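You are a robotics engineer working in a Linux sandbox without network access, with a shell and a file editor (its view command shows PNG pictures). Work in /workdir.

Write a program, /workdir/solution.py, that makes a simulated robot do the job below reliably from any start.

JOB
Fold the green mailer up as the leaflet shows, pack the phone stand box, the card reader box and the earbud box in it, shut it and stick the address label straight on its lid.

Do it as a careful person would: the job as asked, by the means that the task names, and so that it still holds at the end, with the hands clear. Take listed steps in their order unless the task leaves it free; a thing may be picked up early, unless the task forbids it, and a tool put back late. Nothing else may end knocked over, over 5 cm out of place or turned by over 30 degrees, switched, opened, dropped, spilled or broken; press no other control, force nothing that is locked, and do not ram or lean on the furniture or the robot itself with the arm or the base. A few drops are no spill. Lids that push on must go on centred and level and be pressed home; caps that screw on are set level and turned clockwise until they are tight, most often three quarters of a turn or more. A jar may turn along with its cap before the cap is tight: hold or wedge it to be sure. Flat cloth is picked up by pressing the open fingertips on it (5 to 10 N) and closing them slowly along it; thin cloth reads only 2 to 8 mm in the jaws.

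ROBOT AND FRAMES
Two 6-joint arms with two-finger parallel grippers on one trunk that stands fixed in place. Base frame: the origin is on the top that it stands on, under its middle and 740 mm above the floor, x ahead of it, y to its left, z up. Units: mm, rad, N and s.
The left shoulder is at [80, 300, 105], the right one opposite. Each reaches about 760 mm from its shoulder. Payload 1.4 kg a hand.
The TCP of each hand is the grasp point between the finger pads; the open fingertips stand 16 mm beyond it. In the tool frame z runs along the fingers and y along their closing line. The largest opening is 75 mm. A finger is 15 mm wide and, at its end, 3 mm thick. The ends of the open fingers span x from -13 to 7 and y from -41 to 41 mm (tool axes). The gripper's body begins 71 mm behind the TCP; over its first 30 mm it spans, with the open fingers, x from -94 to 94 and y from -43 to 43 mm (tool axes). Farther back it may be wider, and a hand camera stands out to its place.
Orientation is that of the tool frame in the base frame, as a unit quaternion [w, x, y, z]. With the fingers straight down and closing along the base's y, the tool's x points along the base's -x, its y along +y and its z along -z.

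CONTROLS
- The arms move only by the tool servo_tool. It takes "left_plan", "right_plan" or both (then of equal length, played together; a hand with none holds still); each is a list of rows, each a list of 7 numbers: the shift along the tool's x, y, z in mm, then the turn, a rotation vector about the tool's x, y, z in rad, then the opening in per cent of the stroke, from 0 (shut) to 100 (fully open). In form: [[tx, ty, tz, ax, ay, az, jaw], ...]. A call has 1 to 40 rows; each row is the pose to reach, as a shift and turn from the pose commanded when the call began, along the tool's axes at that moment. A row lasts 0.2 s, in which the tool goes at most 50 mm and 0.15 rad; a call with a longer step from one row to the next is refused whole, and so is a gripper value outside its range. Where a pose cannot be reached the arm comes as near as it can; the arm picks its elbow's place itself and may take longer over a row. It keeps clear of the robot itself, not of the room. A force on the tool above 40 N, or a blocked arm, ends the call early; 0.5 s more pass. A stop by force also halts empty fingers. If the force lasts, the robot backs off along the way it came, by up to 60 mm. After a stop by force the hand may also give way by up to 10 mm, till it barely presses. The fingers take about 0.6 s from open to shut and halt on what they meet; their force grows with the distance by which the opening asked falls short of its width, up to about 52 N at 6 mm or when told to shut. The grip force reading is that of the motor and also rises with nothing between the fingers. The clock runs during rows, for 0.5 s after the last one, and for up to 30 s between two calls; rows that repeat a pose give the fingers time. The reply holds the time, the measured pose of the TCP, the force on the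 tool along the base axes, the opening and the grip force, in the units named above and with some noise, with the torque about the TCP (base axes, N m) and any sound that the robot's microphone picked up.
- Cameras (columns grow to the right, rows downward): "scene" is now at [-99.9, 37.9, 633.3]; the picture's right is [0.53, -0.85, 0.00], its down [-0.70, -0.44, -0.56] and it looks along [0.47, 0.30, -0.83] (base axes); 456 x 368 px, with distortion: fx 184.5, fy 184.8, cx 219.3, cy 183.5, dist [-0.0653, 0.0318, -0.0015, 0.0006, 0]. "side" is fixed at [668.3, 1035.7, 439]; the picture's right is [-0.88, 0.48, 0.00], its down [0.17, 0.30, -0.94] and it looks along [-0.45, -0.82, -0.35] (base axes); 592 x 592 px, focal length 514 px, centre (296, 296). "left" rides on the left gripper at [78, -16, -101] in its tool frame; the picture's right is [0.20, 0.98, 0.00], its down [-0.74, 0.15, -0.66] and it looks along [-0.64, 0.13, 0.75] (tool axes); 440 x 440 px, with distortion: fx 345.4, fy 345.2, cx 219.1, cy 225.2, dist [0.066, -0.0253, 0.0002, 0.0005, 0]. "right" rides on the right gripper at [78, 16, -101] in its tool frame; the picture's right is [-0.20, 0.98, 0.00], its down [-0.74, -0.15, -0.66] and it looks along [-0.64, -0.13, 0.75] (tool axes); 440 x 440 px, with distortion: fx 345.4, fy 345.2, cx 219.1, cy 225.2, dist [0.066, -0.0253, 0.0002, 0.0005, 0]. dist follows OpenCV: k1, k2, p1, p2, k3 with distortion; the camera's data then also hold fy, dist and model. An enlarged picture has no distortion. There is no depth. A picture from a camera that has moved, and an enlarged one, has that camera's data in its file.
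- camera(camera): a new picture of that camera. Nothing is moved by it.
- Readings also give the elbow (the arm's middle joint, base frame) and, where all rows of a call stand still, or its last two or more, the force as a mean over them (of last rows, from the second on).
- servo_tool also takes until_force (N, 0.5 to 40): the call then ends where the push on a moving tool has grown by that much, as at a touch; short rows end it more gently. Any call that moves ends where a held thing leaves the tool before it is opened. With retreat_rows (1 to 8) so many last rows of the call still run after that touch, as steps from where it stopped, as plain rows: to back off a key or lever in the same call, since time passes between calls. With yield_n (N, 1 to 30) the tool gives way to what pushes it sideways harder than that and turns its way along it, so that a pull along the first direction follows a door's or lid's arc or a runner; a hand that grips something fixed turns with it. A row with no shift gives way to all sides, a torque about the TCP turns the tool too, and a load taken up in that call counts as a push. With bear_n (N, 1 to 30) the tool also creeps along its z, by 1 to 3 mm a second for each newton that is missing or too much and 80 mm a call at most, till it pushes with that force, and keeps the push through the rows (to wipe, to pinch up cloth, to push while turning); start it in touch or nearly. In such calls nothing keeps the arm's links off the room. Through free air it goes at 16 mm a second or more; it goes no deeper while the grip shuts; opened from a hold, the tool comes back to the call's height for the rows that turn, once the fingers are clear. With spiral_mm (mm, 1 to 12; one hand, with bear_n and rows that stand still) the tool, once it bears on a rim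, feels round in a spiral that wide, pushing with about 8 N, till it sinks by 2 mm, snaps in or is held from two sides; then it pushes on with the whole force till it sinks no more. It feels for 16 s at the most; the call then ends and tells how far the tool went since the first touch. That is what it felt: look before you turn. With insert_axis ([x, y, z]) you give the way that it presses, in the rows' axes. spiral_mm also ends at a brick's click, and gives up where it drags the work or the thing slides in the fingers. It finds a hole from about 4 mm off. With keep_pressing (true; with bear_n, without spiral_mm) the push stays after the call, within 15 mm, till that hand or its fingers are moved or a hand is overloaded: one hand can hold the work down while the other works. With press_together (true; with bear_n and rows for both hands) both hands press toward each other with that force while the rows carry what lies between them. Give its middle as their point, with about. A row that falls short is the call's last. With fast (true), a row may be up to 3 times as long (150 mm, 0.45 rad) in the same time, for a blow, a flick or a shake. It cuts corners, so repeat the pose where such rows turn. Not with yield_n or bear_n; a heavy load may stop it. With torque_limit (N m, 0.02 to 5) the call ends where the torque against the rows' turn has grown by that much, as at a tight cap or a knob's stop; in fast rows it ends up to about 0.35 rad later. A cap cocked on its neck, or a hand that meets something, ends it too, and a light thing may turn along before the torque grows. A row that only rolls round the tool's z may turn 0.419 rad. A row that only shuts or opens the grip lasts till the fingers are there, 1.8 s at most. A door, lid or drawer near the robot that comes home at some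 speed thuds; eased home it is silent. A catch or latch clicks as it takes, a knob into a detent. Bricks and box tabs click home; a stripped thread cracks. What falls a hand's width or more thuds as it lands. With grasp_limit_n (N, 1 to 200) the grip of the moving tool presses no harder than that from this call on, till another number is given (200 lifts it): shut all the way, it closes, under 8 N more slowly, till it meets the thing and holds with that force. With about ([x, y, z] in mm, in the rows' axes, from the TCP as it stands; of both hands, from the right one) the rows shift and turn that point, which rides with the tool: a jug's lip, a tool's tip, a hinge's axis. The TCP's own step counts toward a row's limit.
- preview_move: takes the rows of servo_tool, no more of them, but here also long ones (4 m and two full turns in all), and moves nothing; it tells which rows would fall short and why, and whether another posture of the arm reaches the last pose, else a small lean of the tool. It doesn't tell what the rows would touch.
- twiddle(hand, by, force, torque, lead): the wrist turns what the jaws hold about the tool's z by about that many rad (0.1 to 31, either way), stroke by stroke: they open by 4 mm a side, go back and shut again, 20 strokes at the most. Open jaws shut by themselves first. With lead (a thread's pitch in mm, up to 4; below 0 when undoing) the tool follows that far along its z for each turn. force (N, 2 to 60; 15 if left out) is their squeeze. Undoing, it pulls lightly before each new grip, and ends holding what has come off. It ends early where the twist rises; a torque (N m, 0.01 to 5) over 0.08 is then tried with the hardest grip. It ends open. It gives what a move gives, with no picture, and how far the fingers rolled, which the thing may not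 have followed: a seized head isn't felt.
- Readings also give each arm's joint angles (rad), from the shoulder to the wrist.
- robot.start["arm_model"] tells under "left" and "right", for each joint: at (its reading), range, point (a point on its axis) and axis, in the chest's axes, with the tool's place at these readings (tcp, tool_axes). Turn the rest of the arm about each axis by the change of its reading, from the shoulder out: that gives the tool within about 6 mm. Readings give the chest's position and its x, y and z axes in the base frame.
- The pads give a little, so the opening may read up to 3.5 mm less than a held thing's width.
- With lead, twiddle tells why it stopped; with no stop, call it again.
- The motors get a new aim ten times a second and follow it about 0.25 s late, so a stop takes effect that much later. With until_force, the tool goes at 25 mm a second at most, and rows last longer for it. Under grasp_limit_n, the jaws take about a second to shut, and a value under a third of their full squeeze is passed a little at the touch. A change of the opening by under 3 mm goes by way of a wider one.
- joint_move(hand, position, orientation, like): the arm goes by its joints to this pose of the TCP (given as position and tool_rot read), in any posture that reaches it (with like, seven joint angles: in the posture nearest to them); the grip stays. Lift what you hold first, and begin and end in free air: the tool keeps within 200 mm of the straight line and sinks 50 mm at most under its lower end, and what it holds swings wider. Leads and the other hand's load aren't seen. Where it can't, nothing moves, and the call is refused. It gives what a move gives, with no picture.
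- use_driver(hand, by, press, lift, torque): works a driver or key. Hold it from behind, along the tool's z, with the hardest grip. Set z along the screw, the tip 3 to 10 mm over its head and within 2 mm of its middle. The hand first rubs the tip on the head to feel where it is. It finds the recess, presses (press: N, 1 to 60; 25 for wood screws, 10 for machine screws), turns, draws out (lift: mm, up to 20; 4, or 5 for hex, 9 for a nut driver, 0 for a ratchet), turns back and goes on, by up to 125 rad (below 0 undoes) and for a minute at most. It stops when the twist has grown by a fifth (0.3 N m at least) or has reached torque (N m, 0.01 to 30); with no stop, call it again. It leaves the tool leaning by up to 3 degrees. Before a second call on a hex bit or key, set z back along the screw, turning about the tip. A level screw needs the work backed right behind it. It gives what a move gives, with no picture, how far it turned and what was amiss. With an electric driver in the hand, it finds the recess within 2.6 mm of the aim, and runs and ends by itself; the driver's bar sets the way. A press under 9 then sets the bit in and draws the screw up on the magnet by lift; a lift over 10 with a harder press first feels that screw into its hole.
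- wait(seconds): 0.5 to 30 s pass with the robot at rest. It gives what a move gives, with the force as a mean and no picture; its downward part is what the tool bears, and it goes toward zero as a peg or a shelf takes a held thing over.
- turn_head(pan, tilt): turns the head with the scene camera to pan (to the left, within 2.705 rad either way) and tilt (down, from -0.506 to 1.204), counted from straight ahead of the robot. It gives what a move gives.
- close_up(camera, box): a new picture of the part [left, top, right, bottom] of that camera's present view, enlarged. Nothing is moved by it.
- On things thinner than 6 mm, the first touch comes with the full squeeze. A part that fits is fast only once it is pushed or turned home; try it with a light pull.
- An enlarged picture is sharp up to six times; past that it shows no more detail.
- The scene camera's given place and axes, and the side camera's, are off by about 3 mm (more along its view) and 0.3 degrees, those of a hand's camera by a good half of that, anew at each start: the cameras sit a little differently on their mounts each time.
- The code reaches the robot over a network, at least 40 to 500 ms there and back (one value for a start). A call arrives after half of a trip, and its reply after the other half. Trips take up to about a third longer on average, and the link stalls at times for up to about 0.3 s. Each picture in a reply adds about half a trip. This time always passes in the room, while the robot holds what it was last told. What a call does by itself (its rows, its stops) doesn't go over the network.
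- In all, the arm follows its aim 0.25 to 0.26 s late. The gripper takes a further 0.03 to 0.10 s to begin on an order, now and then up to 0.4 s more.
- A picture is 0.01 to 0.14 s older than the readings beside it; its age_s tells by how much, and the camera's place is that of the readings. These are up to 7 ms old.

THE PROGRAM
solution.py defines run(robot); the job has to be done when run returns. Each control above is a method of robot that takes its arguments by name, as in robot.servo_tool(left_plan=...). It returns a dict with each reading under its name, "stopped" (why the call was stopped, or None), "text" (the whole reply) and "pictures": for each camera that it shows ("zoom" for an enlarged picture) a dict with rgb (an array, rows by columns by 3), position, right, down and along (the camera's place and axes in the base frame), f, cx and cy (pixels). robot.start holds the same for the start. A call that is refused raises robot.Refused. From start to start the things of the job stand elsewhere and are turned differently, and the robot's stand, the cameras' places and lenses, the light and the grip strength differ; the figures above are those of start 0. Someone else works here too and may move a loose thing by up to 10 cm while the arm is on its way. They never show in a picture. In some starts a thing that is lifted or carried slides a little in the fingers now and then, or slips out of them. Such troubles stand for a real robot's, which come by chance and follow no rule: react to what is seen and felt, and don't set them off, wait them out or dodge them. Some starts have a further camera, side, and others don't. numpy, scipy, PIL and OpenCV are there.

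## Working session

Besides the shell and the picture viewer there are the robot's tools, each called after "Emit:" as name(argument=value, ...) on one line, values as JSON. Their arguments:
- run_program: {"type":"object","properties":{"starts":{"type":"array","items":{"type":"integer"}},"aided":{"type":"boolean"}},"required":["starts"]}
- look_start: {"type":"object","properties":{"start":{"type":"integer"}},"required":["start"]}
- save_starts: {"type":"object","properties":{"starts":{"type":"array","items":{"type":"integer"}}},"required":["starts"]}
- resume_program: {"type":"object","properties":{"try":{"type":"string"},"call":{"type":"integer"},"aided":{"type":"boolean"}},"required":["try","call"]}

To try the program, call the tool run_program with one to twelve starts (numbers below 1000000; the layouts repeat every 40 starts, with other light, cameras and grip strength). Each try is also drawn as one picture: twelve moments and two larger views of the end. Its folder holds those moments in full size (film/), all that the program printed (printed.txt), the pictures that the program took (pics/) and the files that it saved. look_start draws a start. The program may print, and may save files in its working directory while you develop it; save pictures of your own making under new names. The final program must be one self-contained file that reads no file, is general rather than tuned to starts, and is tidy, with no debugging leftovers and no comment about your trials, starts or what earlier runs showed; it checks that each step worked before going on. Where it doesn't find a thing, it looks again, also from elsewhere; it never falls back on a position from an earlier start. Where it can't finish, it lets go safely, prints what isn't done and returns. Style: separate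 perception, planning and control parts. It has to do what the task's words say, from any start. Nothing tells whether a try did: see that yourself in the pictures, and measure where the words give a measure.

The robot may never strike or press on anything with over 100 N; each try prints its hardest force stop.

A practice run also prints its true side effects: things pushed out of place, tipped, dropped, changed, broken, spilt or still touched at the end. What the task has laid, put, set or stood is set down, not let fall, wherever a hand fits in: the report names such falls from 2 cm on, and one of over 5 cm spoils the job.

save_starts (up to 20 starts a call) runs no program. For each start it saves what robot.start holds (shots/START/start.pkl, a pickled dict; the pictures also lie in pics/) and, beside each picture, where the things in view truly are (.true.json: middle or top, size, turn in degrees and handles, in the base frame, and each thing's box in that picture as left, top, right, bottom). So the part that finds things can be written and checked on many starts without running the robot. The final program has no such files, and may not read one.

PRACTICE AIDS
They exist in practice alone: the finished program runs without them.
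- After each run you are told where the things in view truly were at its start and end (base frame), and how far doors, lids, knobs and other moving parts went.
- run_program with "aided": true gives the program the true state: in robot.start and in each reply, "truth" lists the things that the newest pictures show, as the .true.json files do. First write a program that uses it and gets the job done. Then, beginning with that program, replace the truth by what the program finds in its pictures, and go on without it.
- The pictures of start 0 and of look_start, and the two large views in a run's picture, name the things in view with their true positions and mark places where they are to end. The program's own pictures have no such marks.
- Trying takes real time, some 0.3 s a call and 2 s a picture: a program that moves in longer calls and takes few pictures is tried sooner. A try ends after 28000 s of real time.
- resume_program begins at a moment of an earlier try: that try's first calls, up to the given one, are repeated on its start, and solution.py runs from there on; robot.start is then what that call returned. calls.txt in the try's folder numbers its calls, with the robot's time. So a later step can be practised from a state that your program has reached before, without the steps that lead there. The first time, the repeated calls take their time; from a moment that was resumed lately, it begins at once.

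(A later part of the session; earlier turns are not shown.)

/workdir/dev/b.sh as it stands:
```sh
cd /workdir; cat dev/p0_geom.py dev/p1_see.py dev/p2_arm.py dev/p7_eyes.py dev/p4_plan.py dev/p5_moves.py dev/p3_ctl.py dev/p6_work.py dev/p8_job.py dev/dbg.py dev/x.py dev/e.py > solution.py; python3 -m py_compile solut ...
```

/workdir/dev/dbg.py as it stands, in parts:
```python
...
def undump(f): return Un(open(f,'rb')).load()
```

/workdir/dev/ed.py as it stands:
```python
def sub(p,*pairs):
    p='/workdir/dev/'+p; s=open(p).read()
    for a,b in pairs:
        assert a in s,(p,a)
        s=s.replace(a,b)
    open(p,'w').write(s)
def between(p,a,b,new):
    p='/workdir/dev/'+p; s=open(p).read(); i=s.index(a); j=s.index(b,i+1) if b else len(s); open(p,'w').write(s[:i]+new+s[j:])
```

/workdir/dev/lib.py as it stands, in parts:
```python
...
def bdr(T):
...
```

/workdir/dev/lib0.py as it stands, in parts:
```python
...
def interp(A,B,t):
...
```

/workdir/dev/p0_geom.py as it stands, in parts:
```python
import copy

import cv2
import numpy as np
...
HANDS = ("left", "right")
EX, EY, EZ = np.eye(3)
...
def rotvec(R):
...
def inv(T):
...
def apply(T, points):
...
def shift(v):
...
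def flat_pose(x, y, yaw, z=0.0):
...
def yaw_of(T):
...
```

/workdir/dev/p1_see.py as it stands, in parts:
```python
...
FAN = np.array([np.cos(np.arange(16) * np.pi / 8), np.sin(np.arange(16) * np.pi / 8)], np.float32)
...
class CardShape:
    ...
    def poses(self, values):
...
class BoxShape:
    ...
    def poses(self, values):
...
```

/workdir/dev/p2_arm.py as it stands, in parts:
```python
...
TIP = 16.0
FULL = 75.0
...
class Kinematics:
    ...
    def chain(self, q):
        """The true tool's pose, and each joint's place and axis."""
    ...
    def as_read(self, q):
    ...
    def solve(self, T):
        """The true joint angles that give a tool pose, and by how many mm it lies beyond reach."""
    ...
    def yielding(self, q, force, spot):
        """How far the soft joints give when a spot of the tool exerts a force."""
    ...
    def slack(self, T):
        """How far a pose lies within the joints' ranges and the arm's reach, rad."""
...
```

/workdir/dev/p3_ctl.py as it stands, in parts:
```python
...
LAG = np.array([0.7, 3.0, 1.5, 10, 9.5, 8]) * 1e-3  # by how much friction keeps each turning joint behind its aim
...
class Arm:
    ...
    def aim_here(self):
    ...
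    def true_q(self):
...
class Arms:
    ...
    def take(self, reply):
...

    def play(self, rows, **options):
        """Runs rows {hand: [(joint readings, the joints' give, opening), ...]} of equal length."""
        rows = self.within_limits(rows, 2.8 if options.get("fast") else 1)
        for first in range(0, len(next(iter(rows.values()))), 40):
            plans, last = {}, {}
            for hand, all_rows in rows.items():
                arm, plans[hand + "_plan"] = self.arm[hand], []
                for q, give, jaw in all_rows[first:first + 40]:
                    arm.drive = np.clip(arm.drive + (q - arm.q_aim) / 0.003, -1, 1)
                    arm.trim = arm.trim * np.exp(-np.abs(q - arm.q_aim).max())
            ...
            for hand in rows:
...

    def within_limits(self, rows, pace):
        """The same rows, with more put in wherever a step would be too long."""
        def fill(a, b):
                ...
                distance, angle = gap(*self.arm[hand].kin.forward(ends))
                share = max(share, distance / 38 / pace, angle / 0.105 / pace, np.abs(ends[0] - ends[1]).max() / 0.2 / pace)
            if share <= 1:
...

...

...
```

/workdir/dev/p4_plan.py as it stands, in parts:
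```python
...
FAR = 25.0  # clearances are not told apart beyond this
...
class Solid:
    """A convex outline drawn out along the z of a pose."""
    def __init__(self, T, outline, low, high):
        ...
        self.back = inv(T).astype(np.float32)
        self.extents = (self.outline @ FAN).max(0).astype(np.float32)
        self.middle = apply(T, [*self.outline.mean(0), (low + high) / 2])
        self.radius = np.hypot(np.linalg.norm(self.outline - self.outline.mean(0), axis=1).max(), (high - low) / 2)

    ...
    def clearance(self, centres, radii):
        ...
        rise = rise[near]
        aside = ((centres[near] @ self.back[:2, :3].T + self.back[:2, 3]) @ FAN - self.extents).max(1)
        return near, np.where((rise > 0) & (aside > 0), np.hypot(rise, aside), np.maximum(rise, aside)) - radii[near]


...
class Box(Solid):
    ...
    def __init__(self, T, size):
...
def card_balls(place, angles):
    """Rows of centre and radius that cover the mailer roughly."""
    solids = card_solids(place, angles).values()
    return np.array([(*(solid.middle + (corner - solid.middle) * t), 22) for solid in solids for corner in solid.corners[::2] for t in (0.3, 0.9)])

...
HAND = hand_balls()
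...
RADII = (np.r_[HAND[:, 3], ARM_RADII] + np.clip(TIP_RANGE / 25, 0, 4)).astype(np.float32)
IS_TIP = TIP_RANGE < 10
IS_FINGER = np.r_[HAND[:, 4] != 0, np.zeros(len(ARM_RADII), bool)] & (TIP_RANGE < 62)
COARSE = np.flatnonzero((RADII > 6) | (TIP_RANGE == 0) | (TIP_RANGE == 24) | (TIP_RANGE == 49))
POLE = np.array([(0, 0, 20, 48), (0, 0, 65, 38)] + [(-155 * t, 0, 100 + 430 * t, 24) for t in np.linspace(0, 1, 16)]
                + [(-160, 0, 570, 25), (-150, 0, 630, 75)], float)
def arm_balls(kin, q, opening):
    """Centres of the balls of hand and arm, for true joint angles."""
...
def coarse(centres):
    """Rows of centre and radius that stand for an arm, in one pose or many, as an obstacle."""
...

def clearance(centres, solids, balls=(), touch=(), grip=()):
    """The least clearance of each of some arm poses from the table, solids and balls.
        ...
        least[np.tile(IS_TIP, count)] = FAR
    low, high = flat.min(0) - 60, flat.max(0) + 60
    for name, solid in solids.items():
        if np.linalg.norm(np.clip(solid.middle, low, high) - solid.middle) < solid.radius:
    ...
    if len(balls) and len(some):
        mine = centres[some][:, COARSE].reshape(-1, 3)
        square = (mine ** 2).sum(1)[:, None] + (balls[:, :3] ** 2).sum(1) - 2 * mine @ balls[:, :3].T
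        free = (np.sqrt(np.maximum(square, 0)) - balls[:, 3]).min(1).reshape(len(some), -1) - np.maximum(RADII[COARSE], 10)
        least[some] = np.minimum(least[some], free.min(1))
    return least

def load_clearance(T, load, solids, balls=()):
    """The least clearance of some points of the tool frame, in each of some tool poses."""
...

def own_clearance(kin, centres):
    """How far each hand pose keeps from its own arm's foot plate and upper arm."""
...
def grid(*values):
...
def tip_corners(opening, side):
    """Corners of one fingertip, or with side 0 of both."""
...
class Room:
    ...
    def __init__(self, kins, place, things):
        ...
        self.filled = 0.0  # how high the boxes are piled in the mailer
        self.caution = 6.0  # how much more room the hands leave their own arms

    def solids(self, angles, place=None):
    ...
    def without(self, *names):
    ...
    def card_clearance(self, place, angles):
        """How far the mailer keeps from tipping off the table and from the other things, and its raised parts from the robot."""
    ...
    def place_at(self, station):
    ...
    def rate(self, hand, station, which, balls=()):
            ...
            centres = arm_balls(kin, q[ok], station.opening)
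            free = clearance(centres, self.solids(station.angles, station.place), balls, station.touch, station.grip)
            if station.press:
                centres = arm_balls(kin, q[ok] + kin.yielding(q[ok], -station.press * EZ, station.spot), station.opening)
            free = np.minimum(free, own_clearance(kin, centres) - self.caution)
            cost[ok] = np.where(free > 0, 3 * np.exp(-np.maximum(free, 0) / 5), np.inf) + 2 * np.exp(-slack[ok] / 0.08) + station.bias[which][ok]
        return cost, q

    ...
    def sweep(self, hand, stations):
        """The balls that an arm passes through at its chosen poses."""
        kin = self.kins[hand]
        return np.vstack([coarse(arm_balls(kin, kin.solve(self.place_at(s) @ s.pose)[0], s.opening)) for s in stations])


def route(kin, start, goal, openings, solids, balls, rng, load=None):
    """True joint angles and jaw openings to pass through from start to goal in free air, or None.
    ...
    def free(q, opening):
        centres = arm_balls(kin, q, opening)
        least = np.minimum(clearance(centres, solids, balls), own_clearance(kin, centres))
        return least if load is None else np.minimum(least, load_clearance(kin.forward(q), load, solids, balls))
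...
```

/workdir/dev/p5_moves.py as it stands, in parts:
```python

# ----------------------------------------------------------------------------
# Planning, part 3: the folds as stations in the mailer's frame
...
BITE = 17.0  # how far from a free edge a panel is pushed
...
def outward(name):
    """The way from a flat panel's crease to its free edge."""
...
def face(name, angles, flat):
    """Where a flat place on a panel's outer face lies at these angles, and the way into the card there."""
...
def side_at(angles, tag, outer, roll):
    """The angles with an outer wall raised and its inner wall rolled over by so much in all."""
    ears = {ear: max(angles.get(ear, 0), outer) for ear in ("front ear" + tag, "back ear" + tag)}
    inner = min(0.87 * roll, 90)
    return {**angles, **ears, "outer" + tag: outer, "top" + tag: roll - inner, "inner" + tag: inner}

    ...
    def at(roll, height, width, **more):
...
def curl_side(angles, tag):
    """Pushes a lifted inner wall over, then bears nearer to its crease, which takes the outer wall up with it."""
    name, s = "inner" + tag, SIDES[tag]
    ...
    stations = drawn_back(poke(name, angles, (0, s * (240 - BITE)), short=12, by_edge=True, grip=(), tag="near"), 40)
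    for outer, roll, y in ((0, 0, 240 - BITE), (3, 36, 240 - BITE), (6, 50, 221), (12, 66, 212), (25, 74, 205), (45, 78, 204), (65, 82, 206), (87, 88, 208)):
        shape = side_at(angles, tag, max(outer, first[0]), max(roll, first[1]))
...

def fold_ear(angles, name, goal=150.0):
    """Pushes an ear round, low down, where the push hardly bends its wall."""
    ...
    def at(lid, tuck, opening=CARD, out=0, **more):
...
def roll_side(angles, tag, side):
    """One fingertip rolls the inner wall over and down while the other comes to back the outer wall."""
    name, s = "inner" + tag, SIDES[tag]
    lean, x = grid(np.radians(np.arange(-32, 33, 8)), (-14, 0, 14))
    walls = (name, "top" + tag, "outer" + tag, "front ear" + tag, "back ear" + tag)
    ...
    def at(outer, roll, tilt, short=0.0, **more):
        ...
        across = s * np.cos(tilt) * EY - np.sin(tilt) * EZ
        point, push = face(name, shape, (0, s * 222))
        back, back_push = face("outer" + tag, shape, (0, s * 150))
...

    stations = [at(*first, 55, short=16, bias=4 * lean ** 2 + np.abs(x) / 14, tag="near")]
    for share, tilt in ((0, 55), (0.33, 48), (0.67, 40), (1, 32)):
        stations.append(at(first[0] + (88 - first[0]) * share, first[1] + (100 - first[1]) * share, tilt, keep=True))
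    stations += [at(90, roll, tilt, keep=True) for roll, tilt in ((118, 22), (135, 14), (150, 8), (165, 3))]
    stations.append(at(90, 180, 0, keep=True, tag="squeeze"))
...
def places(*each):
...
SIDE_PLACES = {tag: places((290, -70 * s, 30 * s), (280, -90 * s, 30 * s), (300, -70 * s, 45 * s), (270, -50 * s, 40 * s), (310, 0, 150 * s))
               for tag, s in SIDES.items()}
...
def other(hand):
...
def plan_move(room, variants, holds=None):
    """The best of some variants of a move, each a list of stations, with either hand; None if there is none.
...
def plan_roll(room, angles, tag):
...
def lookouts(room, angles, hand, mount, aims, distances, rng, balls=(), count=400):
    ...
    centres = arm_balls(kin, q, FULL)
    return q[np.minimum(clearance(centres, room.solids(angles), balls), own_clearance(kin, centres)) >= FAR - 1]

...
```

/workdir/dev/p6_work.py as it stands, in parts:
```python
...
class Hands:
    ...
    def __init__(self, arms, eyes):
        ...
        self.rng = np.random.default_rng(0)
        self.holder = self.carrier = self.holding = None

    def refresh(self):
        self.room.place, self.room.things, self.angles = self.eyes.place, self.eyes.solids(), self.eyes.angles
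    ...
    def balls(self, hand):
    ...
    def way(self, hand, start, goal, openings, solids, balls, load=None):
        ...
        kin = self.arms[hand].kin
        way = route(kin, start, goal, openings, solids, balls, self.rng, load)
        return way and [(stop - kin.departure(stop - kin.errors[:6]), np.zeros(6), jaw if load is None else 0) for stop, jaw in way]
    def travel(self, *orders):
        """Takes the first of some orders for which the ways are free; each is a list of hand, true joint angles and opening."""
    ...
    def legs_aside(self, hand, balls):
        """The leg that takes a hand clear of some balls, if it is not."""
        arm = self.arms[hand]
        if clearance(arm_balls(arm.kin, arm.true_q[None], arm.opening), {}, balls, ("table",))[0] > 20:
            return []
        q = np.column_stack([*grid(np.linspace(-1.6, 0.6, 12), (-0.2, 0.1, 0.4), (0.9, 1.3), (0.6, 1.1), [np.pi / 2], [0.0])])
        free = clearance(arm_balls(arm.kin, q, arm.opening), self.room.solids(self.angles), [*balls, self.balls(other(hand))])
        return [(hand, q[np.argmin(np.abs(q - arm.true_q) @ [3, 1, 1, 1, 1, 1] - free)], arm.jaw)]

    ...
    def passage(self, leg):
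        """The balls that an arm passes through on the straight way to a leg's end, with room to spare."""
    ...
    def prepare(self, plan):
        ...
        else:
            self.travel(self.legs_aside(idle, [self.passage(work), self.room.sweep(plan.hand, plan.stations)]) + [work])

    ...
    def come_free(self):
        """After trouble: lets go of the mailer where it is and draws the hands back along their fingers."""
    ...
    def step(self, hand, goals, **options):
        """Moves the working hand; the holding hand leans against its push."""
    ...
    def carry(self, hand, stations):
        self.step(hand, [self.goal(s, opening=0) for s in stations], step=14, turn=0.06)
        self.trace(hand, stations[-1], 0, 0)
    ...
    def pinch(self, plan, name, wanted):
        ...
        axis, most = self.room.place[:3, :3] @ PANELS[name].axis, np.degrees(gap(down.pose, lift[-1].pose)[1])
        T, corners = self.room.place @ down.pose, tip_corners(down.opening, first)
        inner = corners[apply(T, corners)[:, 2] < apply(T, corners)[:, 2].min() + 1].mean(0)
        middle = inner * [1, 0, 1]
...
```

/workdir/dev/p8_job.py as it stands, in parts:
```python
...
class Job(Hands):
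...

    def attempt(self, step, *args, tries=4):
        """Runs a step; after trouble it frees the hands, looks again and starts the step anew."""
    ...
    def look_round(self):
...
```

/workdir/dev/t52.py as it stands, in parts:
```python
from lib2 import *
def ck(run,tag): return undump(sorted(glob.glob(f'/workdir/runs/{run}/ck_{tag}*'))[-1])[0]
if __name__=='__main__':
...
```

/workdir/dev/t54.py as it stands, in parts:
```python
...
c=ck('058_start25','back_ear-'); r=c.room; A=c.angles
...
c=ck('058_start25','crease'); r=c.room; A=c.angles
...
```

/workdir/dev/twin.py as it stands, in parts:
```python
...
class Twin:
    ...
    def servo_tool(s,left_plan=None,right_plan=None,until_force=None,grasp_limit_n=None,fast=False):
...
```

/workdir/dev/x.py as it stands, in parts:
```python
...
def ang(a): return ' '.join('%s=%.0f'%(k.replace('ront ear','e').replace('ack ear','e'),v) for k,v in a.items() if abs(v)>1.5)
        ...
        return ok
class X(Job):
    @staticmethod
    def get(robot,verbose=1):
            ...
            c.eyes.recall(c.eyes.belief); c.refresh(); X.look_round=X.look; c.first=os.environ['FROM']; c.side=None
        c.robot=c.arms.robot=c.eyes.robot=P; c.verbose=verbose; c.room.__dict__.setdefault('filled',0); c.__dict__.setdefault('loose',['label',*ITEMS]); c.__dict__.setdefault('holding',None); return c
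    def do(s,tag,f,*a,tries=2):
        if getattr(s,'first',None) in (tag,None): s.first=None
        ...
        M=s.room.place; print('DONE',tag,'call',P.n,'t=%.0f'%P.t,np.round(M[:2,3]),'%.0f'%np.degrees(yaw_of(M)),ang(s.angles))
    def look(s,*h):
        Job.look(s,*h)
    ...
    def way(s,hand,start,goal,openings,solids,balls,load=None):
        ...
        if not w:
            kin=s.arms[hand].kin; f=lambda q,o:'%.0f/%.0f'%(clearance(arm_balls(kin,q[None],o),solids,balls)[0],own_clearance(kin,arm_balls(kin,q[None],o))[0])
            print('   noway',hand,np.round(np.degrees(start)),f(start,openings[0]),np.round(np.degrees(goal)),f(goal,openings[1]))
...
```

```bash
cd /workdir/dev; cat > ed1.py <<'E'
from ed import *
sub('p4_plan.py',
('''        mine = centres[some][:, COARSE].reshape(-1, 3)
        square = (mine ** 2).sum(1)[:, None] + (balls[:, :3] ** 2).sum(1) - 2 * mine @ balls[:, :3].T
        free = (np.sqrt(np.maximum(square, 0)) - balls[:, 3]).min(1).reshape(len(some), -1) - np.maximum(RADII[COARSE], 10)
''','''        free = distance_to_balls(centres[some][:, COARSE].reshape(-1, 3), balls).reshape(len(some), -1) - np.maximum(RADII[COARSE], 10)
'''),
('''def clearance(centres, solids''','''def distance_to_balls(points, balls):
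    """How far each point lies from the nearest of some balls."""
    power = np.c_[-2 * balls[:, :3], (balls[:, :3] ** 2).sum(1) - (balls[:, 3] + 20) ** 2].T
    parts = np.array_split(np.c_[points, np.ones(len(points), np.float32)], 1 + len(points) * len(balls) // 200000)
    nearest = balls[np.concatenate([(part @ power).argmin(1) for part in parts])]
    return np.linalg.norm(points - nearest[:, :3], axis=1) - nearest[:, 3]


def thinned(balls):
    """The same balls without those that nearly coincide with others."""
    return balls[np.unique(np.round(balls / np.maximum(balls[:, 3:] / 3, 7)), axis=0, return_index=True)[1]]


def clearance(centres, solids'''),
("        return np.vstack([coarse(arm_balls(kin, kin.solve(self.place_at(s) @ s.pose)[0], s.opening)) for s in stations])",
"        return thinned(np.vstack([coarse(arm_balls(kin, kin.solve(self.place_at(s) @ s.pose)[0], s.opening)) for s in stations]))"))
sub('p4_plan.py',("np.round(balls / np.maximum(balls[:, 3:] / 3, 7))","np.round(balls / [7, 7, 7, 2])"))
E
python3 ed1.py; export MALLOC_TRIM_THRESHOLD_=1000000000 MALLOC_MMAP_THRESHOLD_=1000000000; python3 t54.py | cut -c1-130 | head -20; python3 t54.py | head -4;  unset MALLOC_TRIM_THRESHOLD_ MALLOC_MMAP_THRESHOLD_; python3 t54.py | head -4
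```

```text
0.9560191631317139 2.0214391309031248
3.4217653274536133 1.3628499580130755
0.31750011444091797 0.11637884000297334
0.9605982303619385 1.04251705774853
         731219 function calls (731186 primitive calls) in 5.664 seconds

   Ordered by: internal time
   List reduced from 353 to 12 due to restriction <12>

   ncalls  tottime  percall  cumtime  percall filename:lineno(function)
    21644    1.956    0.000    1.956    0.000 {method 'reduce' of 'numpy.ufunc' objects}
     2877    1.295    0.000    2.661    0.001 p4_plan:25(clearance)
     5208    0.210    0.000    0.210    0.000 {Rodrigues}
      126    0.149    0.001    0.279    0.002 p4_plan:106(distance_to_balls)
      126    0.147    0.001    0.639    0.005 p4_plan:156(own_clearance)
      191    0.140    0.001    0.324    0.002 p4_plan:83(arm_balls)
      126    0.140    0.001    3.324    0.026 p4_plan:119(clearance)
     1518    0.068    0.000    0.068    0.000 {method 'argmin' of 'numpy.ndarray' objects}
0.8223621845245361 2.0214391309031248
3.5392301082611084 1.3628499580130755
0.30855393409729004 0.11637884000297334
1.013606309890747 1.04251705774853
1.026458501815796 2.0214391309031248
3.5987863540649414 1.3628499580130755
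0.36496591567993164 0.11637884000297334
1.030404806137085 1.04251705774853
```

```bash
cd /workdir/dev; cat > ed1.py <<'E'
from ed import *
sub('p4_plan.py',
("        aside = ((centres[near] @ self.back[:2, :3].T + self.back[:2, 3]) @ FAN - self.extents).max(1)\n",
 "        aside = (self.normals @ centres[near].T - self.extents).max(0)\n"),
("        self.extents = (self.outline @ FAN).max(0).astype(np.float32)\n",
 "        self.normals = (FAN.T @ self.back[:2, :3]).astype(np.float32)\n        self.extents = ((self.outline - self.back[:2, 3]) @ FAN).max(0).astype(np.float32)[:, None]\n"),
("    low, high = flat.min(0) - 60, flat.max(0) + 60\n","    low, high = centres.min(0).min(0) - 60, centres.max(0).max(0) + 60\n"))
sub('x.py',("        c.robot=c.arms.robot","        fix(c)\n        c.robot=c.arms.robot"),("class X(Job):","""def fix(c):
    for d in (c.room.things,c.room.fixtures):
        for v in d.values(): Solid.__init__(v,v.pose,v.outline,v.low,v.high)
    c.room.__dict__.setdefault('filled',0); return c
class X(Job):"""))
sub('t52.py',("return undump(sorted(glob.glob(f'/workdir/runs/{run}/ck_{tag}*'))[-1])[0]","return fix(undump(sorted(glob.glob(f'/workdir/runs/{run}/ck_{tag}*'))[-1])[0])"))
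E
python3 ed1.py; export MALLOC_TRIM_THRESHOLD_=1000000000 MALLOC_MMAP_THRESHOLD_=1000000000; python3 t54.py | cut -c1-130 | head -16; cat twin.py | head -60; cat tw.py
```

```text
0.8230581283569336 2.0214387509235143
2.0759310722351074 1.3628500474200427
0.27286601066589355 0.11637887406277035
0.7119355201721191 1.042516956420634
         735243 function calls (735210 primitive calls) in 3.896 seconds

   Ordered by: internal time
   List reduced from 355 to 12 due to restriction <12>

   ncalls  tottime  percall  cumtime  percall filename:lineno(function)
     2877    1.015    0.000    1.159    0.000 p4_plan:26(clearance)
    21986    0.575    0.000    0.575    0.000 {method 'reduce' of 'numpy.ufunc' objects}
     5208    0.210    0.000    0.210    0.000 {Rodrigues}
      126    0.147    0.001    0.638    0.005 p4_plan:157(own_clearance)
      126    0.139    0.001    0.262    0.002 p4_plan:107(distance_to_balls)
"""Local MuJoCo stand-in for the robot (dev only)."""
import mujoco, os, sys
for _f in ('p0_geom','p1_see','p2_arm','dbg'): exec(open(f'/workdir/dev/{_f}.py').read())
from scipy.spatial import ConvexHull
PAR=dict(mu_f=1.0,mu_c=0.45,mu_t=0.4,k=4.2,g=.6,y0=17,f=5,h0=.85,h1=.55,tau=7,noslip=0,dt=0.002,kp=[250,450,450,25,25,20],lag=[.7,3,1.5,10,9.5,8])
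TN={'front':'front wall','back':'back wall','lid':'lid','tuck':'tuck flap'}
for t,s in (('+','right'),('-','left')):
    for a,b in (('front ear','front ear'),('back ear','back ear'),('outer','outer wall'),('top','wall top'),('inner','inner wall'),('wing','lid wing')): TN[a+t]=s+' '+b
ITEMS={'phone stand box':((100,45,17),(200,45,45),.12),'card reader box':((70,40,17),(215,190,50),.06),'earbud box':((55,55,20),(120,70,170),.06)}
def things(s):
    T={}
    for f in glob.glob(f'/workdir/shots/{s%40}/pics/*.true.json'):
        for t in json.load(open(f))['things']: T[t['name'].replace('green mailer ','')]=t
    return T
def mailer(T):
    m=T['green mailer']; y=np.radians(m['yaw']); c=np.array(m['centre'][:2]); best=None
    for k in range(4):
        M=flat_pose(*c,y+k*np.pi/2); e=0
        for n,p in PANELS.items():
            if n in TN and TN[n] in T: e+=np.linalg.norm(apply(M,[*p.outline.mean(0),0])[:2]-T[TN[n]]['centre'][:2])
        if 'inside' in T: e+=np.linalg.norm(apply(M,[-4,0,0])[:2]-T['inside']['top'][:2])
        if best is None or e<best[0]: best=e,M
    return best[1]
def S(v): return ' '.join('%.6g'%x for x in np.ravel(v))
def Q(R): x,y,z,w=Rotation.from_matrix(R).as_quat(); return [w,x,y,z]
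class Refused(Exception): pass
class Twin:
    Refused=Refused
    def __init__(s,start,errors=True,angles=None,place=None,aided=True,items=True,**par):
        s.P=P={**PAR,**par}; s.aided=aided; s.rng=rng=np.random.default_rng(start); s.number=start
        s.st=st=pickle.load(open(f'/workdir/shots/{start%40}/start.pkl','rb')); T=things(start)
        s.kin={h:Kinematics(st['arm_model'][h],np.array(st['chest position'])) for h in HANDS}
        for h in HANDS:
            if errors: s.kin[h].errors=rng.normal(0,1,41)*Kinematics.SPREAD*0.1; s.kin[h].errors[12:24]=0
        s.mount={h:inv(s._rp(st,h))@View(st['pictures'][h]).pose for h in HANDS}
        meshes=[]; s.colour={}
        def mesh(pts): meshes.append(f'<mesh name="m{len(meshes)}" vertex="{S(np.array(pts)/1000)}"/>'); return f'type="mesh" mesh="m{len(meshes)-1}"'
        def cap(a,b,r,t='capsule'): return f'type="{t}" fromto="{S(np.r_[a,b]/1000)}" size="{r/1000}"'
        body=''; act=''; eq=''
        for hi,h in enumerate(HANDS):
            K=s.kin[h]; F,pl,tu=K.chain(np.zeros(6)); tp=lambda p:apply(F,p); ct=f'contype="{2<<hi}" conaffinity="{1|8|(4>>hi)}"'; g=lambda n,x,c='.25 .25 .26':f'<geom name="{h} {n}" {x} {ct} mass="0" rgba="{c} 1" friction="{P["mu_f"]}" priority="1"/>'
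            G=['',g('upper',cap(pl[1]+EZ*50,pl[2],33),'.8 .8 .8'),g('fore',cap(pl[2]-EX*60+EZ*30,pl[3],30),'.8 .8 .8')+g('elbow',cap(pl[2]-EY*15,pl[2]+EY*15,40)),
               g('wrist',cap(pl[3],pl[4]-EX*60,22))+g('motor',cap(pl[4]-EX*38,pl[4]-EX*100,31,'cylinder')),g('j6',cap(tp((-44,0,-185)),tp((-44,0,-130)),31,'cylinder')),
               g('body',cap(tp((-44,0,-130)),tp((-44,0,-75)),31,'cylinder'))+g('rail',mesh([tp((x,y,z)) for x in(-96,7) for y in(-43,43) for z in(-75,-60)]))+g('lump',mesh([tp((x,y,z)) for x in(-97,-70) for y in(-20,20) for z in(-98,-73)]))
               +g('camera',mesh(apply(F@s.mount[h],[(x,y,z) for x in(-13,13) for y in(-13,13) for z in(-22,-2)])))+g('rod',cap(tp((-20,0,-110)),apply(F@s.mount[h],(0,0,-14)),4))]
            com=[pl[0],(pl[1]+pl[2])/2,(pl[2]+pl[3])/2,pl[4],pl[4],tp((-38,0,-90))]; b=''
            for j in range(6):
                kp=P['kp'][j]; b+=f'<body name="{h}{j}" gravcomp="1"><inertial pos="{S(com[j]/1000)}" mass="{[.3,1.2,1,.45,.35,.6][j]}" diaginertia=".001 .001 .001"/><joint name="{h}{j}" pos="{S(pl[j]/1000)}" axis="{S(tu[j])}" armature="{.03 if j<3 else .004}" damping="{kp*.05}" frictionloss="{kp*P["lag"][j]/1000}" solreffriction="0.005 1" solimpfriction=".99 .99 .001"/>'+G[j]
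                act+=f'<position name="{h}{j}" joint="{h}{j}" kp="{kp}"/>'
            for sd in(1,-1):
                fp=finger_points(0,sd); b+=f'<body name="{h}f{sd}" gravcomp="1"><inertial pos="{S(tp((0,0,-30))/1000)}" mass=".05" diaginertia="1e-4 1e-4 1e-4"/><joint name="{h}f{sd}" type="slide" axis="{S(F[:3,1]*sd)}" range="0 .0375" armature=".3" damping="60" solreflimit=".004 1" solimplimit=".99 .999 .001"/>'
                b+=''.join(g(f'finger{sd}_{i}',mesh(tp(fp[i:i+2].reshape(-1,3)))) for i in range(len(fp)-1))+'</body>'
            b+=f'<site name="{h}" pos="{S(F[:3,3]/1000)}" quat="{S(Q(F[:3,:3]))}"/>'+'</body>'*6; body+=b
            eq+=f'<joint joint1="{h}f1" joint2="{h}f-1" solref=".004 1" solimp=".99 .999 .001"/>'
            act+=f'<position name="{h}g" joint="{h}f1" kp="35000" forcerange="-104 104"/>'
        M=mailer(T) if place is None else place
        def panel(n):
            p=PANELS[n]; o=p.outline.copy()
            if p.parent:
                nrm=np.cross(p.axis,EZ)[:2]; d=(o-p.pivot[:2])@nrm; o=o+np.outer(np.where(np.abs(d)<.1,1.5,0),nrm)
# python3 dev/tw.py START [k=v ...] : runs solution.py on the twin
import sys; sys.path.insert(0,'/workdir/dev')
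from twin import *
kw={a.split('=')[0]:eval(a.split('=',1)[1]) for a in sys.argv[2:]}; filming=kw.pop('film',None)
t0=time.time(); r=Twin(int(sys.argv[1]),**kw); r.filming=filming; os.makedirs('/tmp/tw',exist_ok=True); os.chdir('/tmp/tw')
g={'__name__':'solution'}; exec(compile(open('/workdir/solution.py').read(),'solution.py','exec'),g); g['CAL23']={h:list(r.kin[h].errors) for h in HANDS}; g['TW']=r
try: g['run'](r)
finally:
    print('sim %.0fs real %.0fs calls %d peak %.0fN hits %s'%(r.d.time,time.time()-t0,r.calls,r.peak,r.hits))
    if r.film: r.save()
```

```bash
cd /workdir/dev; grep -n "clearance(" p3_ctl.py p5_moves.py p6_work.py p7_eyes.py p8_job.py x.py | grep -v card_clear | cut -c1-170; cat > ed1.py <<'E'
from ed import *
between('p4_plan.py','def clearance(centres, solids','def load_clearance','''def clearance(centres, solids, touch=(), grip=()):
    """The least clearance of each of some arm poses from the table and some solids.

    The fingertips may touch what is named in `touch`, the whole fingers what is named in `grip`."""
    count = len(centres)
    flat, radii = centres.reshape(-1, 3), np.tile(RADII, count)
    least = np.minimum(flat[:, 2] - radii, FAR)
    if "table" in touch:
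        least[np.tile(IS_TIP, count)] = FAR
    low, high = centres.min(0).min(0) - 60, centres.max(0).max(0) + 60
    for name, solid in solids.items():
        if np.linalg.norm(np.clip(solid.middle, low, high) - solid.middle) < solid.radius:
            near, free = solid.clearance(flat, radii)
            if name in touch or name in grip:
                free[(IS_FINGER if name in grip else IS_TIP)[near % len(RADII)]] = FAR
            least[near] = np.minimum(least[near], free)
    return least.reshape(count, -1).min(1)


def ball_clearance(centres, balls):
    """The least clearance of each of some arm poses from some lists of balls."""
    free = distance_to_balls(centres[:, COARSE].reshape(-1, 3), np.vstack(balls).astype(np.float32))
    return (free.reshape(len(centres), -1) - np.maximum(RADII[COARSE], 10)).min(1)


''')
between('p4_plan.py','def own_clearance','# ------','''def robot_clearance(kin, centres, balls=()):
    """How far each arm pose keeps from the pole and some balls, and its hand from its own foot plate and upper arm."""
    mine = COARSE[COARSE < len(HAND) + 7]
    plate = np.float32([(kin.base[0] + 5, kin.base[1] + y, 20) for y in np.linspace(-130, 130, 7)])
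    column = np.concatenate([centres[:, -4:], np.broadcast_to(plate, (len(centres), *plate.shape))], 1)
    distance = np.linalg.norm(centres[:, mine, None] - column[:, None], axis=-1) - np.float32([48, 48, 48, 68] + [50] * len(plate))
    return np.minimum((distance.min(2) - RADII[mine]).min(1), ball_clearance(centres, [POLE, *balls]))


''')
sub('p4_plan.py',
('''            free = clearance(centres, self.solids(station.angles, station.place), balls, station.touch, station.grip)
            if station.press:
                centres = arm_balls(kin, q[ok] + kin.yielding(q[ok], -station.press * EZ, station.spot), station.opening)
            free = np.minimum(free, own_clearance(kin, centres) - self.caution)
            cost[ok] = np.where(free > 0, 3 * np.exp(-np.maximum(free, 0) / 5), np.inf) + 2 * np.exp(-slack[ok] / 0.08) + station.bias[which][ok]
''','''            free = clearance(centres, self.solids(station.angles, station.place), station.touch, station.grip)
            ok, centres, free = ok[free > 0], centres[free > 0], free[free > 0]
        if len(ok):
            if station.press:
                centres = arm_balls(kin, q[ok] + kin.yielding(q[ok], -station.press * EZ, station.spot), station.opening)
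            apart = robot_clearance(kin, centres, balls) - self.caution
            cost[ok] = np.where(apart > 0, 3 * np.exp(-free / 5) + 3 * np.exp(-np.abs(apart) / 9), np.inf)
            cost[ok] += 2 * np.exp(-slack[ok] / 0.08) + station.bias[which][ok]
'''),
("self.caution = 6.0  # how much more room the hands leave their own arms","self.caution = 0.0  # how much more room the arms leave the robot"),
("def route(kin, start, goal, openings, solids, balls, rng, load=None):","def route(kin, start, goal, openings, solids, balls, rng, caution, load=None):"),
("np.minimum(clearance(centres, solids, balls), own_clearance(kin, centres))","np.minimum(clearance(centres, solids), robot_clearance(kin, centres, balls) - 6 - caution)"))
sub('p5_moves.py',("np.minimum(clearance(centres, room.solids(angles), balls), own_clearance(kin, centres))","np.minimum(clearance(centres, room.solids(angles)), robot_clearance(kin, centres, balls))"),
('''    for outer, roll, y in ((0, 0, 240 - BITE), (3, 36, 240 - BITE), (6, 50, 221), (12, 66, 212), (25, 74, 205), (45, 78, 204), (65, 82, 206), (87, 88, 208)):''',
 '''    for outer, roll, y in ((0, 0, 240 - BITE), (2, 36, 240 - BITE), (6, 50, 221), (15, 55, 214), (37, 44, 210), (60, 38, 208), (80, 35, 208)):'''),
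('''"""Pushes a lifted inner wall over, then bears nearer to its crease, which takes the outer wall up with it."""''','''"""Pushes a lifted inner wall over till it takes the outer wall up with it."""'''),
("def fold_ear(angles, name, goal=150.0):","def fold_ear(angles, name, goal=138.0):"),
('''    inner = min(0.87 * roll, 90)
    return {**angles, **ears,''','''    inner, walls = min(0.75 * roll, 90), {"front": 90, "back": 90} if roll > 95 else {}
    return {**angles, **ears, **walls,'''),
('''its inner wall rolled over by so much in all."""''','''its inner wall rolled over by so much in all, which draws the other walls upright."""'''))
sub('p6_work.py',
("balls, self.rng, load)","balls, self.rng, self.room.caution, load)"),
('''        if clearance(arm_balls(arm.kin, arm.true_q[None], arm.opening), {}, balls, ("table",))[0] > 20:''','''        if ball_clearance(arm_balls(arm.kin, arm.true_q[None], arm.opening), balls)[0] > 25:'''),
('''        free = clearance(arm_balls(arm.kin, q, arm.opening), self.room.solids(self.angles), [*balls, self.balls(other(hand))])
        return [(hand, q[np.argmin(np.abs(q - arm.true_q) @ [3, 1, 1, 1, 1, 1] - free)], arm.jaw)]''',
'''        centres = arm_balls(arm.kin, q, arm.opening)
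        free = np.minimum(clearance(centres, self.room.solids(self.angles)) + 15, robot_clearance(arm.kin, centres, [*balls, self.balls(other(hand))]))
        return [(hand, q[np.argmin(np.abs(q - arm.true_q) @ [3, 1, 1, 1, 1, 1] - free)], arm.jaw)]'''),
('''            self.travel(self.legs_aside(idle, [self.passage(work), self.room.sweep(plan.hand, plan.stations)]) + [work])''',
'''            moving = [card_balls(s.place, s.angles) for s in plan.stations if s.place is not None]
            self.travel(self.legs_aside(idle, [self.passage(work), self.room.sweep(plan.hand, plan.stations), *moving]) + [work])'''),
("step=14, turn=0.06)","step=14, turn=0.06, holding=True)"),
("        self.holder = self.carrier = self.holding = None\n","        self.holder = self.carrier = self.holding = None\n        self.failures = 0  # of the step at hand\n"),
('''        T, corners = self.room.place @ down.pose, tip_corners(down.opening, first)
''','''        nudge = (0, 3, 5, -2)[self.failures % 4] * outward(name)
        T, corners = self.room.place @ shift(nudge) @ down.pose, tip_corners(down.opening, first)
'''))
sub('p4_plan.py',("for t in (0.3, 0.9)])","for t in (0.3, 0.65, 1)])"))
between('p3_ctl.py','    def play(self','    def within_limits','''    def play(self, rows, holding=False, **options):
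        """Runs rows {hand: [(joint readings, the joints' give, opening), ...]} of equal length.

        Where a thing leaves the fingers, they go on unless they are to keep holding it."""
        for _ in range(1000):
            rows = self.within_limits(rows)
            why = self.send({hand: each[:40] for hand, each in rows.items()}, **options)
            done = 40
            if why:
                if "left the tool" not in why or (holding and min(self.arm[hand].opening for hand in rows) < 0.8):
                    return why
                done = int(re.search(r"row (\\d+)", why)[1])
                for hand, each in rows.items():
                    self.arm[hand].jaw = each[min(done, len(each)) - 1][2]
                done = max(min(done, len(each) - 1), 1)
            rows = {hand: each[done:] for hand, each in rows.items()}
            if not any(rows.values()):
                break
        return None

    def send(self, rows, **options):
        plans, last = {}, {}
        for hand, each in rows.items():
            arm, plans[hand + "_plan"] = self.arm[hand], []
            for q, give, jaw in each:
                arm.drive = np.clip(arm.drive + (q - arm.q_aim) / 0.003, -1, 1)
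                arm.trim = arm.trim * np.exp(-np.abs(q - arm.q_aim).max())
                arm.q_aim, arm.give, arm.jaw = q, give, jaw
                last[hand] = arm.kin.as_read(np.clip(q + give + arm.trim + LAG * arm.drive, arm.kin.low, arm.kin.high))
                D = inv(arm.sent) @ last[hand]
                plans[hand + "_plan"].append([*map(float, D[:3, 3]), *map(float, rotvec(D[:3, :3])), float(np.clip(100 * jaw / FULL, 0, 100))])
        reply = self.take(self.robot.servo_tool(**plans, **options))
        short = [line for line in reply["text"].splitlines() if "out of reach" in line or "short by" in line]
        for hand in rows:
            self.arm[hand].sent = last[hand]
            if reply["stopped"] or any(line.startswith(hand) for line in short):
                self.arm[hand].aim_here()
        return reply["stopped"] or (short[0] if short else None)

''')
sub('p3_ctl.py',("def within_limits(self, rows, pace):","def within_limits(self, rows):"),("distance / 38 / pace, angle / 0.105 / pace, np.abs(ends[0] - ends[1]).max() / 0.2 / pace","distance / 38, angle / 0.105, np.abs(ends[0] - ends[1]).max() / 0.2"))
sub('p0_geom.py',("import copy\n","import copy\nimport re\n"))
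sub('x.py',("clearance(arm_balls(kin,q[None],o),solids,balls)[0],own_clearance(kin,arm_balls(kin,q[None],o))[0]","clearance(arm_balls(kin,q[None],o),solids)[0],robot_clearance(kin,arm_balls(kin,q[None],o),balls)[0]"),
("    c.room.__dict__.setdefault('filled',0); return c","    c.room.__dict__.setdefault('filled',0); c.room.caution=0; c.failures=0; return c"))
between('p8_job.py','    def attempt','    def look(','''    def attempt(self, step, *args, tries=5):
        """Runs a step; after trouble it frees the hands, looks again and starts the step anew."""
        self.room.caution = 0
        for self.failures in range(tries):
            try:
                return step(*args)
            except Trouble as trouble:
                print(f"{step.__name__}: {trouble}")
                self.come_free()
                self.room.caution += 7 * ("would meet" in str(trouble))
                if self.failures == tries - 1:
                    raise
                self.look_round()

''')
E
python3 ed1.py; grep -n "fast" p6_work.py p8_job.py; cat > t55.py <<'E'
from t52 import *
c=ck('058_start25','turn-'); r=c.room; A=c.angles; print(ang(A))
for P in [r.place]+SIDE_PLACES['-']:
    t=time.time(); p=plan_roll(r.at(P),A,'-'); w=plan_move(r.at(P),lambda side:[roll_side(A,'-',f) for f in(1,-1)]); print(np.round(P[:2,3]),round(np.degrees(yaw_of(P))),p and (p.hand,round(p.cost,1)),w and (w.hand,round(w.cost,1),bdr(w.stations[-3].pose)),'%.1fs'%(time.time()-t),flush=True)
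E
export MALLOC_TRIM_THRESHOLD_=1000000000 MALLOC_MMAP_THRESHOLD_=1000000000; python3 t55.py
```

```text
p5_moves.py:497:    return q[np.minimum(clearance(centres, room.solids(angles), balls), own_clearance(kin, centres)) >= FAR - 1]
p6_work.py:73:        if clearance(arm_balls(arm.kin, arm.true_q[None], arm.opening), {}, balls, ("table",))[0] > 20:
p6_work.py:76:        free = clearance(arm_balls(arm.kin, q, arm.opening), self.room.solids(self.angles), [*balls, self.balls(other(hand))])
x.py:72:            kin=s.arms[hand].kin; f=lambda q,o:'%.0f/%.0f'%(clearance(arm_balls(kin,q[None],o),solids,balls)[0],own_clearance(kin,arm_balls(kin,q[None],o))[0])
front=90 back=69 fe+=87 be+=87 outer+=57 inner+=25 fe-=87 be-=89 outer-=51 top-=4 inner-=23
[291.  70.] -30 None None 0.7s
[290.  70.] -30 None None 0.7s
[280.  90.] -30 None None 0.7s
[300.  70.] -45 None None 0.7s
[270.  50.] -40 None None 0.7s
[310.   0.] -150 None None 0.7s
```

```bash
cd /workdir/dev; cat >> lib2.py <<'E'
def why(r,hand,st,balls=()):
    """prints where a chain gets stuck and what blocks the survivors"""
    c=r.chain(hand,st,balls)
    if np.isfinite(c): print('  ok',hand,'%.1f'%c,bdr(st[len(st)//2].pose)); return
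    k=r.stuck; s=st[k]; which=r.trail[-1][0] if k and s.keep else np.flatnonzero(np.isfinite(s.bias)); kin=r.kins[hand]
    T=r.place_at(s)@s.poses[which]; q=kin.solve(T)[0]; ok=(kin.slack(T)>.04)&(np.abs(q[:,4]-np.pi/2)<1.35); o=[]
    if ok.any():
        C=arm_balls(kin,q[ok],s.opening); W={n:clearance(C,{n:v},('table',*s.touch),s.grip) for n,v in r.solids(s.angles,s.place).items()}
        W['table']=clearance(C,{},s.touch); W['robot']=robot_clearance(kin,C,balls); M=np.array(list(W.values())); best=np.argsort(-M.min(0))[:2]
        o=[(bdr(s.poses[which[ok]][i]),list(W)[M[:,i].argmin()],round(float(M[:,i].min()),1)) for i in best]
    print('  stuck',hand,k,'/',len(st),s.tag,'n',len(which),'reach',int(ok.sum()),o)
E
cat > t55.py <<'E'
from t52 import *
c=ck('058_start25','turn-'); r=c.room; A=c.angles
for A in (A,{**A,'back':88}):
  for P in SIDE_PLACES['-'][:2]+SIDE_PLACES['-'][4:]:
    print(np.round(P[:2,3]),round(np.degrees(yaw_of(P))),round(A['back']))
    for h in HANDS:
      for f in(1,-1): why(r.at(P),h,roll_side(A,'-',f))
E
export MALLOC_TRIM_THRESHOLD_=1000000000 MALLOC_MMAP_THRESHOLD_=1000000000; python3 t55.py | grep -v "reach 0"; grep -n "^FINGER" -A8 p1_see.py p2_arm.py p0_geom.py | head -14
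```

```text
[290.  70.] -30 69
  stuck right 9 / 12 squeeze n 1 reach 1 [('(180,74,-0)', 'front', -2.0)]
  stuck right 0 / 12 near n 27 reach 24 [('(53,29,70)', 'robot', -7.3), ('(53,29,70)', 'end wall', -17.2)]
[280.  90.] -30 69
  stuck right 9 / 12 squeeze n 1 reach 1 [('(180,74,-0)', 'front', -2.0)]
  stuck right 0 / 12 near n 27 reach 26 [('(53,29,70)', 'robot', -11.7), ('(61,32,74)', 'robot', -14.7)]
[310.   0.] -150 69
  stuck left 7 / 12 None n 1 reach 1 [('(167,57,-15)', 'front', -5.4)]
  stuck left 4 / 12 None n 4 reach 4 [('(90,58,90)', 'wing-', -19.2), ('(105,57,103)', 'wing-', -21.4)]
[290.  70.] -30 88
  stuck right 9 / 12 squeeze n 1 reach 1 [('(180,74,-0)', 'front', -2.0)]
  stuck right 0 / 12 near n 27 reach 24 [('(53,29,70)', 'robot', -7.3), ('(53,29,70)', 'end wall', -17.2)]
[280.  90.] -30 88
  stuck right 9 / 12 squeeze n 1 reach 1 [('(180,74,-0)', 'front', -2.0)]
  stuck right 0 / 12 near n 27 reach 26 [('(53,29,70)', 'robot', -11.7), ('(61,32,74)', 'robot', -14.7)]
[310.   0.] -150 88
  stuck left 7 / 12 None n 1 reach 1 [('(167,57,-15)', 'front', -5.4)]
  stuck left 3 / 12 None n 1 reach 1 [('(102,49,99)', 'wing-', -12.9)]
p2_arm.py:12:FINGER = np.array([(TIP, -5, 3), (-5, -24, 7), (-30, -46, 16), (-42, -61, 21), (-54, -94, 25), (-66, -94, 25)])
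p2_arm.py-13-
p2_arm.py-14-
p2_arm.py-15-def finger_points(opening, side):
p2_arm.py-16-    """Corner points of one finger in the tool frame, section by section."""
p2_arm.py-17-    return np.array([[(x, side * (opening / 2 + t), z) for x in (back, 7) for t in (0, thick)] for z, back, thick in FINGER])
p2_arm.py-18-
p2_arm.py-19-
p2_arm.py-20-class Kinematics:
```

```bash
cd /workdir/dev; cat > ed1.py <<'E'
from ed import *
sub('p5_moves.py',
("lean, x = grid(np.radians(np.arange(-32, 33, 8)), (-14, 0, 14))","lean, x = grid(np.radians(np.arange(-36, 37, 6)), (-10, 0, 10, 20))"),
("point, push = face(name, shape, (0, s * 222))","point, push = face(name, shape, (0, s * np.interp(roll, (60, 150), (224, 213))))"),
("stations = [at(*first, 55, short=16, bias=4 * lean ** 2 + np.abs(x) / 14, tag=\"near\")]","start = np.clip(112 - sum(first), 30, 60)\n    stations = [at(*first, start, short=16, bias=2 * lean ** 2 + np.abs(x) / 20, tag=\"near\")]"),
("""    for share, tilt in ((0, 55), (0.33, 48), (0.67, 40), (1, 32)):
        stations.append(at(first[0] + (88 - first[0]) * share, first[1] + (100 - first[1]) * share, tilt, keep=True))
""","""    for share, outer, roll in ((0, *first), (0.3, 72, 32), (0.6, 88, 52), (0.8, 90, 76), (1, 90, 100)):
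        stations.append(at(max(outer, first[0]), max(roll, first[1]), start + (26 - start) * share, keep=True))
"""),
("((118, 22), (135, 14), (150, 8), (165, 3))","((118, 20), (135, 14), (150, 8), (165, 3))"))
E
python3 ed1.py; cat > t56.py <<'E'
from t52 import *
c=ck('058_start25','turn-'); r0=c.room.without(*c.room.things); r0.fixtures={}; r0.table=np.float32([(-400,-900),(408,-900),(408,900),(-400,900)])
A={**c.angles,'back':78,'front':80,'outer-':46,'outer+':46}
YS=(-120,-60,0,60,120,180)
for yaw in eval(sys.argv[1]):
  o=''
  for x in (240,280,320,360):
    for y in YS:
      P=flat_pose(x,y,np.radians(yaw)); r=r0.at(P)
      if r.card_clearance(P,A)<3: o+='  xx '; continue
      p=plan_roll(r,A,'-')
      o+=' %s%.1f'%(p.hand[0],p.cost) if p else '  -- '
    o+='|'
  print('%4d'%yaw,o,flush=True)
E
export MALLOC_TRIM_THRESHOLD_=1000000000 MALLOC_MMAP_THRESHOLD_=1000000000; (timeout 280 python3 t56.py "(20,0,-20,-40)" > /tmp/a.txt &  timeout 280 python3 t56.py "(-60,-90,-130,180,140)" >/tmp/b.txt; wait); cat /tmp/a.txt /tmp/b.txt
```

```text
  20   --   --   --   --   --   xx |  --   --   --   --   --   -- |  --   --   --   --   --   -- |  --   --   --   --   --   -- |
   0   --   --   --   --   --   -- |  --   --   --   --   --   -- |  --   --   --   --   --   -- |  --   --   --   --   --   -- |
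 -20   --   --   --   --   --   -- |  --   --   --   --   --   -- |  --   --   --   --   --   -- |  --   --   --   --   --   -- |
 -40   --   --   --   --   --   -- |  --   --   --   --   --   -- |  --   --   --   --   --   -- |  --   --   --   --   --   -- |
 -60   --   --   --   --   --   -- |  --   --   --   --   --   -- |  --   --   --   --   --   -- |  --   --   --   --   --   -- |
 -90   --   --   --   --   --   xx |  --   --   --   --   --   -- |  --   --   --   --   --   -- |  --   --   --   --   --   -- |
-130   --   --   --   --   --   xx |  --   --   --   --   --   -- |  --   --   --   --   --   -- |  xx   xx   xx   xx   xx   xx |
 180   --   --   --   --   --   -- |  --   --   --   --   --   -- |  --   --   --   --  l1.5 l1.6|  xx   xx   xx   xx   xx   xx |
 140  l1.5 l1.3 l1.3 l1.3 l1.5 l1.7| l1.4 l1.3 l1.2 l1.3 l1.3  -- | l1.3 l1.3 l1.3 l1.3 l1.3  -- |  xx   xx   xx   xx   xx   xx |
```

```bash
cd /workdir/dev; export MALLOC_TRIM_THRESHOLD_=1000000000 MALLOC_MMAP_THRESHOLD_=1000000000; (timeout 280 python3 t56.py "(60,100,160)" > /tmp/a.txt &  timeout 280 python3 t56.py "(80,120)" >/tmp/b.txt; wait); cat /tmp/a.txt /tmp/b.txt; cat > t55.py <<'E'
from t52 import *
c=ck('058_start25','turn-'); r=c.room.without(*c.room.things); r.fixtures={}
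A={**c.angles,'back':78,'front':80,'outer-':46,'outer+':46}
for P in places((290,70,-30),(280,0,140),(300,0,0),(300,0,-60)):
    print(np.round(P[:2,3]),round(np.degrees(yaw_of(P))),round(A['back']))
    for h in HANDS:
      for f in(1,-1): why(r.at(P),h,roll_side(A,'-',f))
p=plan_roll(r.at(places((280,0,140))[0]),A,'-'); print([bdr(s.pose) for s in p.stations],bdr(p.holder[-2].pose),apply(p.holder[-2].pose,(0,0,TIP)))
E
python3 t55.py | grep -v "reach 0"
```

```text
  60   --   --   --   --   --   xx |  --   --   --   --   --   -- |  --   --   --   --   --   -- |  --   --   --   --   --   -- |
 100   --   --   --   --   --   -- |  --   --   --   --   --   -- |  --   --   --   --   --   -- |  --   --   --   --   --   -- |
 160   --   --   --  l1.6  --   -- |  --   --   --  l1.4 l1.5 l1.7|  --   --  l1.4 l1.3 l1.3 l1.4|  xx   xx   xx   xx   xx   xx |
  80   --   --   --   --   --   xx |  --   --   --   --   --   xx |  --   --   --   --   --   -- |  --   --   --   --   --   -- |
 120  l1.4  --  l3.0 l2.9  --   -- | l1.4 l1.4 l1.6  --   --   -- |  --   --   --   --   --   -- |  xx   xx   xx   xx   xx   xx |
[290.  70.] -30 78
  stuck right 8 / 13 None n 2 reach 2 [('(147,76,-34)', 'front', -1.9), ('(157,70,-24)', 'front', -2.6)]
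  ok right 0.8 (142,59,138)
[280.   0.] 140 78
  ok left 0.4 (149,54,144)
[300.   0.] 0 78
  stuck right 8 / 13 None n 2 reach 2 [('(147,76,-34)', 'front', -1.9), ('(157,70,-24)', 'front', -2.6)]
[300.   0.] -60 78
  stuck left 3 / 13 None n 1 reach 1 [('(49,51,-124)', 'wing-', -11.5)]
  stuck right 0 / 13 near n 52 reach 13 [('(117,48,-69)', 'robot', -7.9), ('(125,45,-63)', 'robot', -9.9)]
  ok right 0.7 (155,49,148)
['(133,43,122)', '(133,43,122)', '(135,45,126)', '(138,48,130)', '(140,50,133)', '(143,51,136)', '(149,54,144)', '(157,57,153)', '(166,59,164)', '(175,60,174)', '(180,60,180)', '(180,60,180)', '(180,60,180)'] (-131,64,-144) [24.08 19.84  6.26]
```

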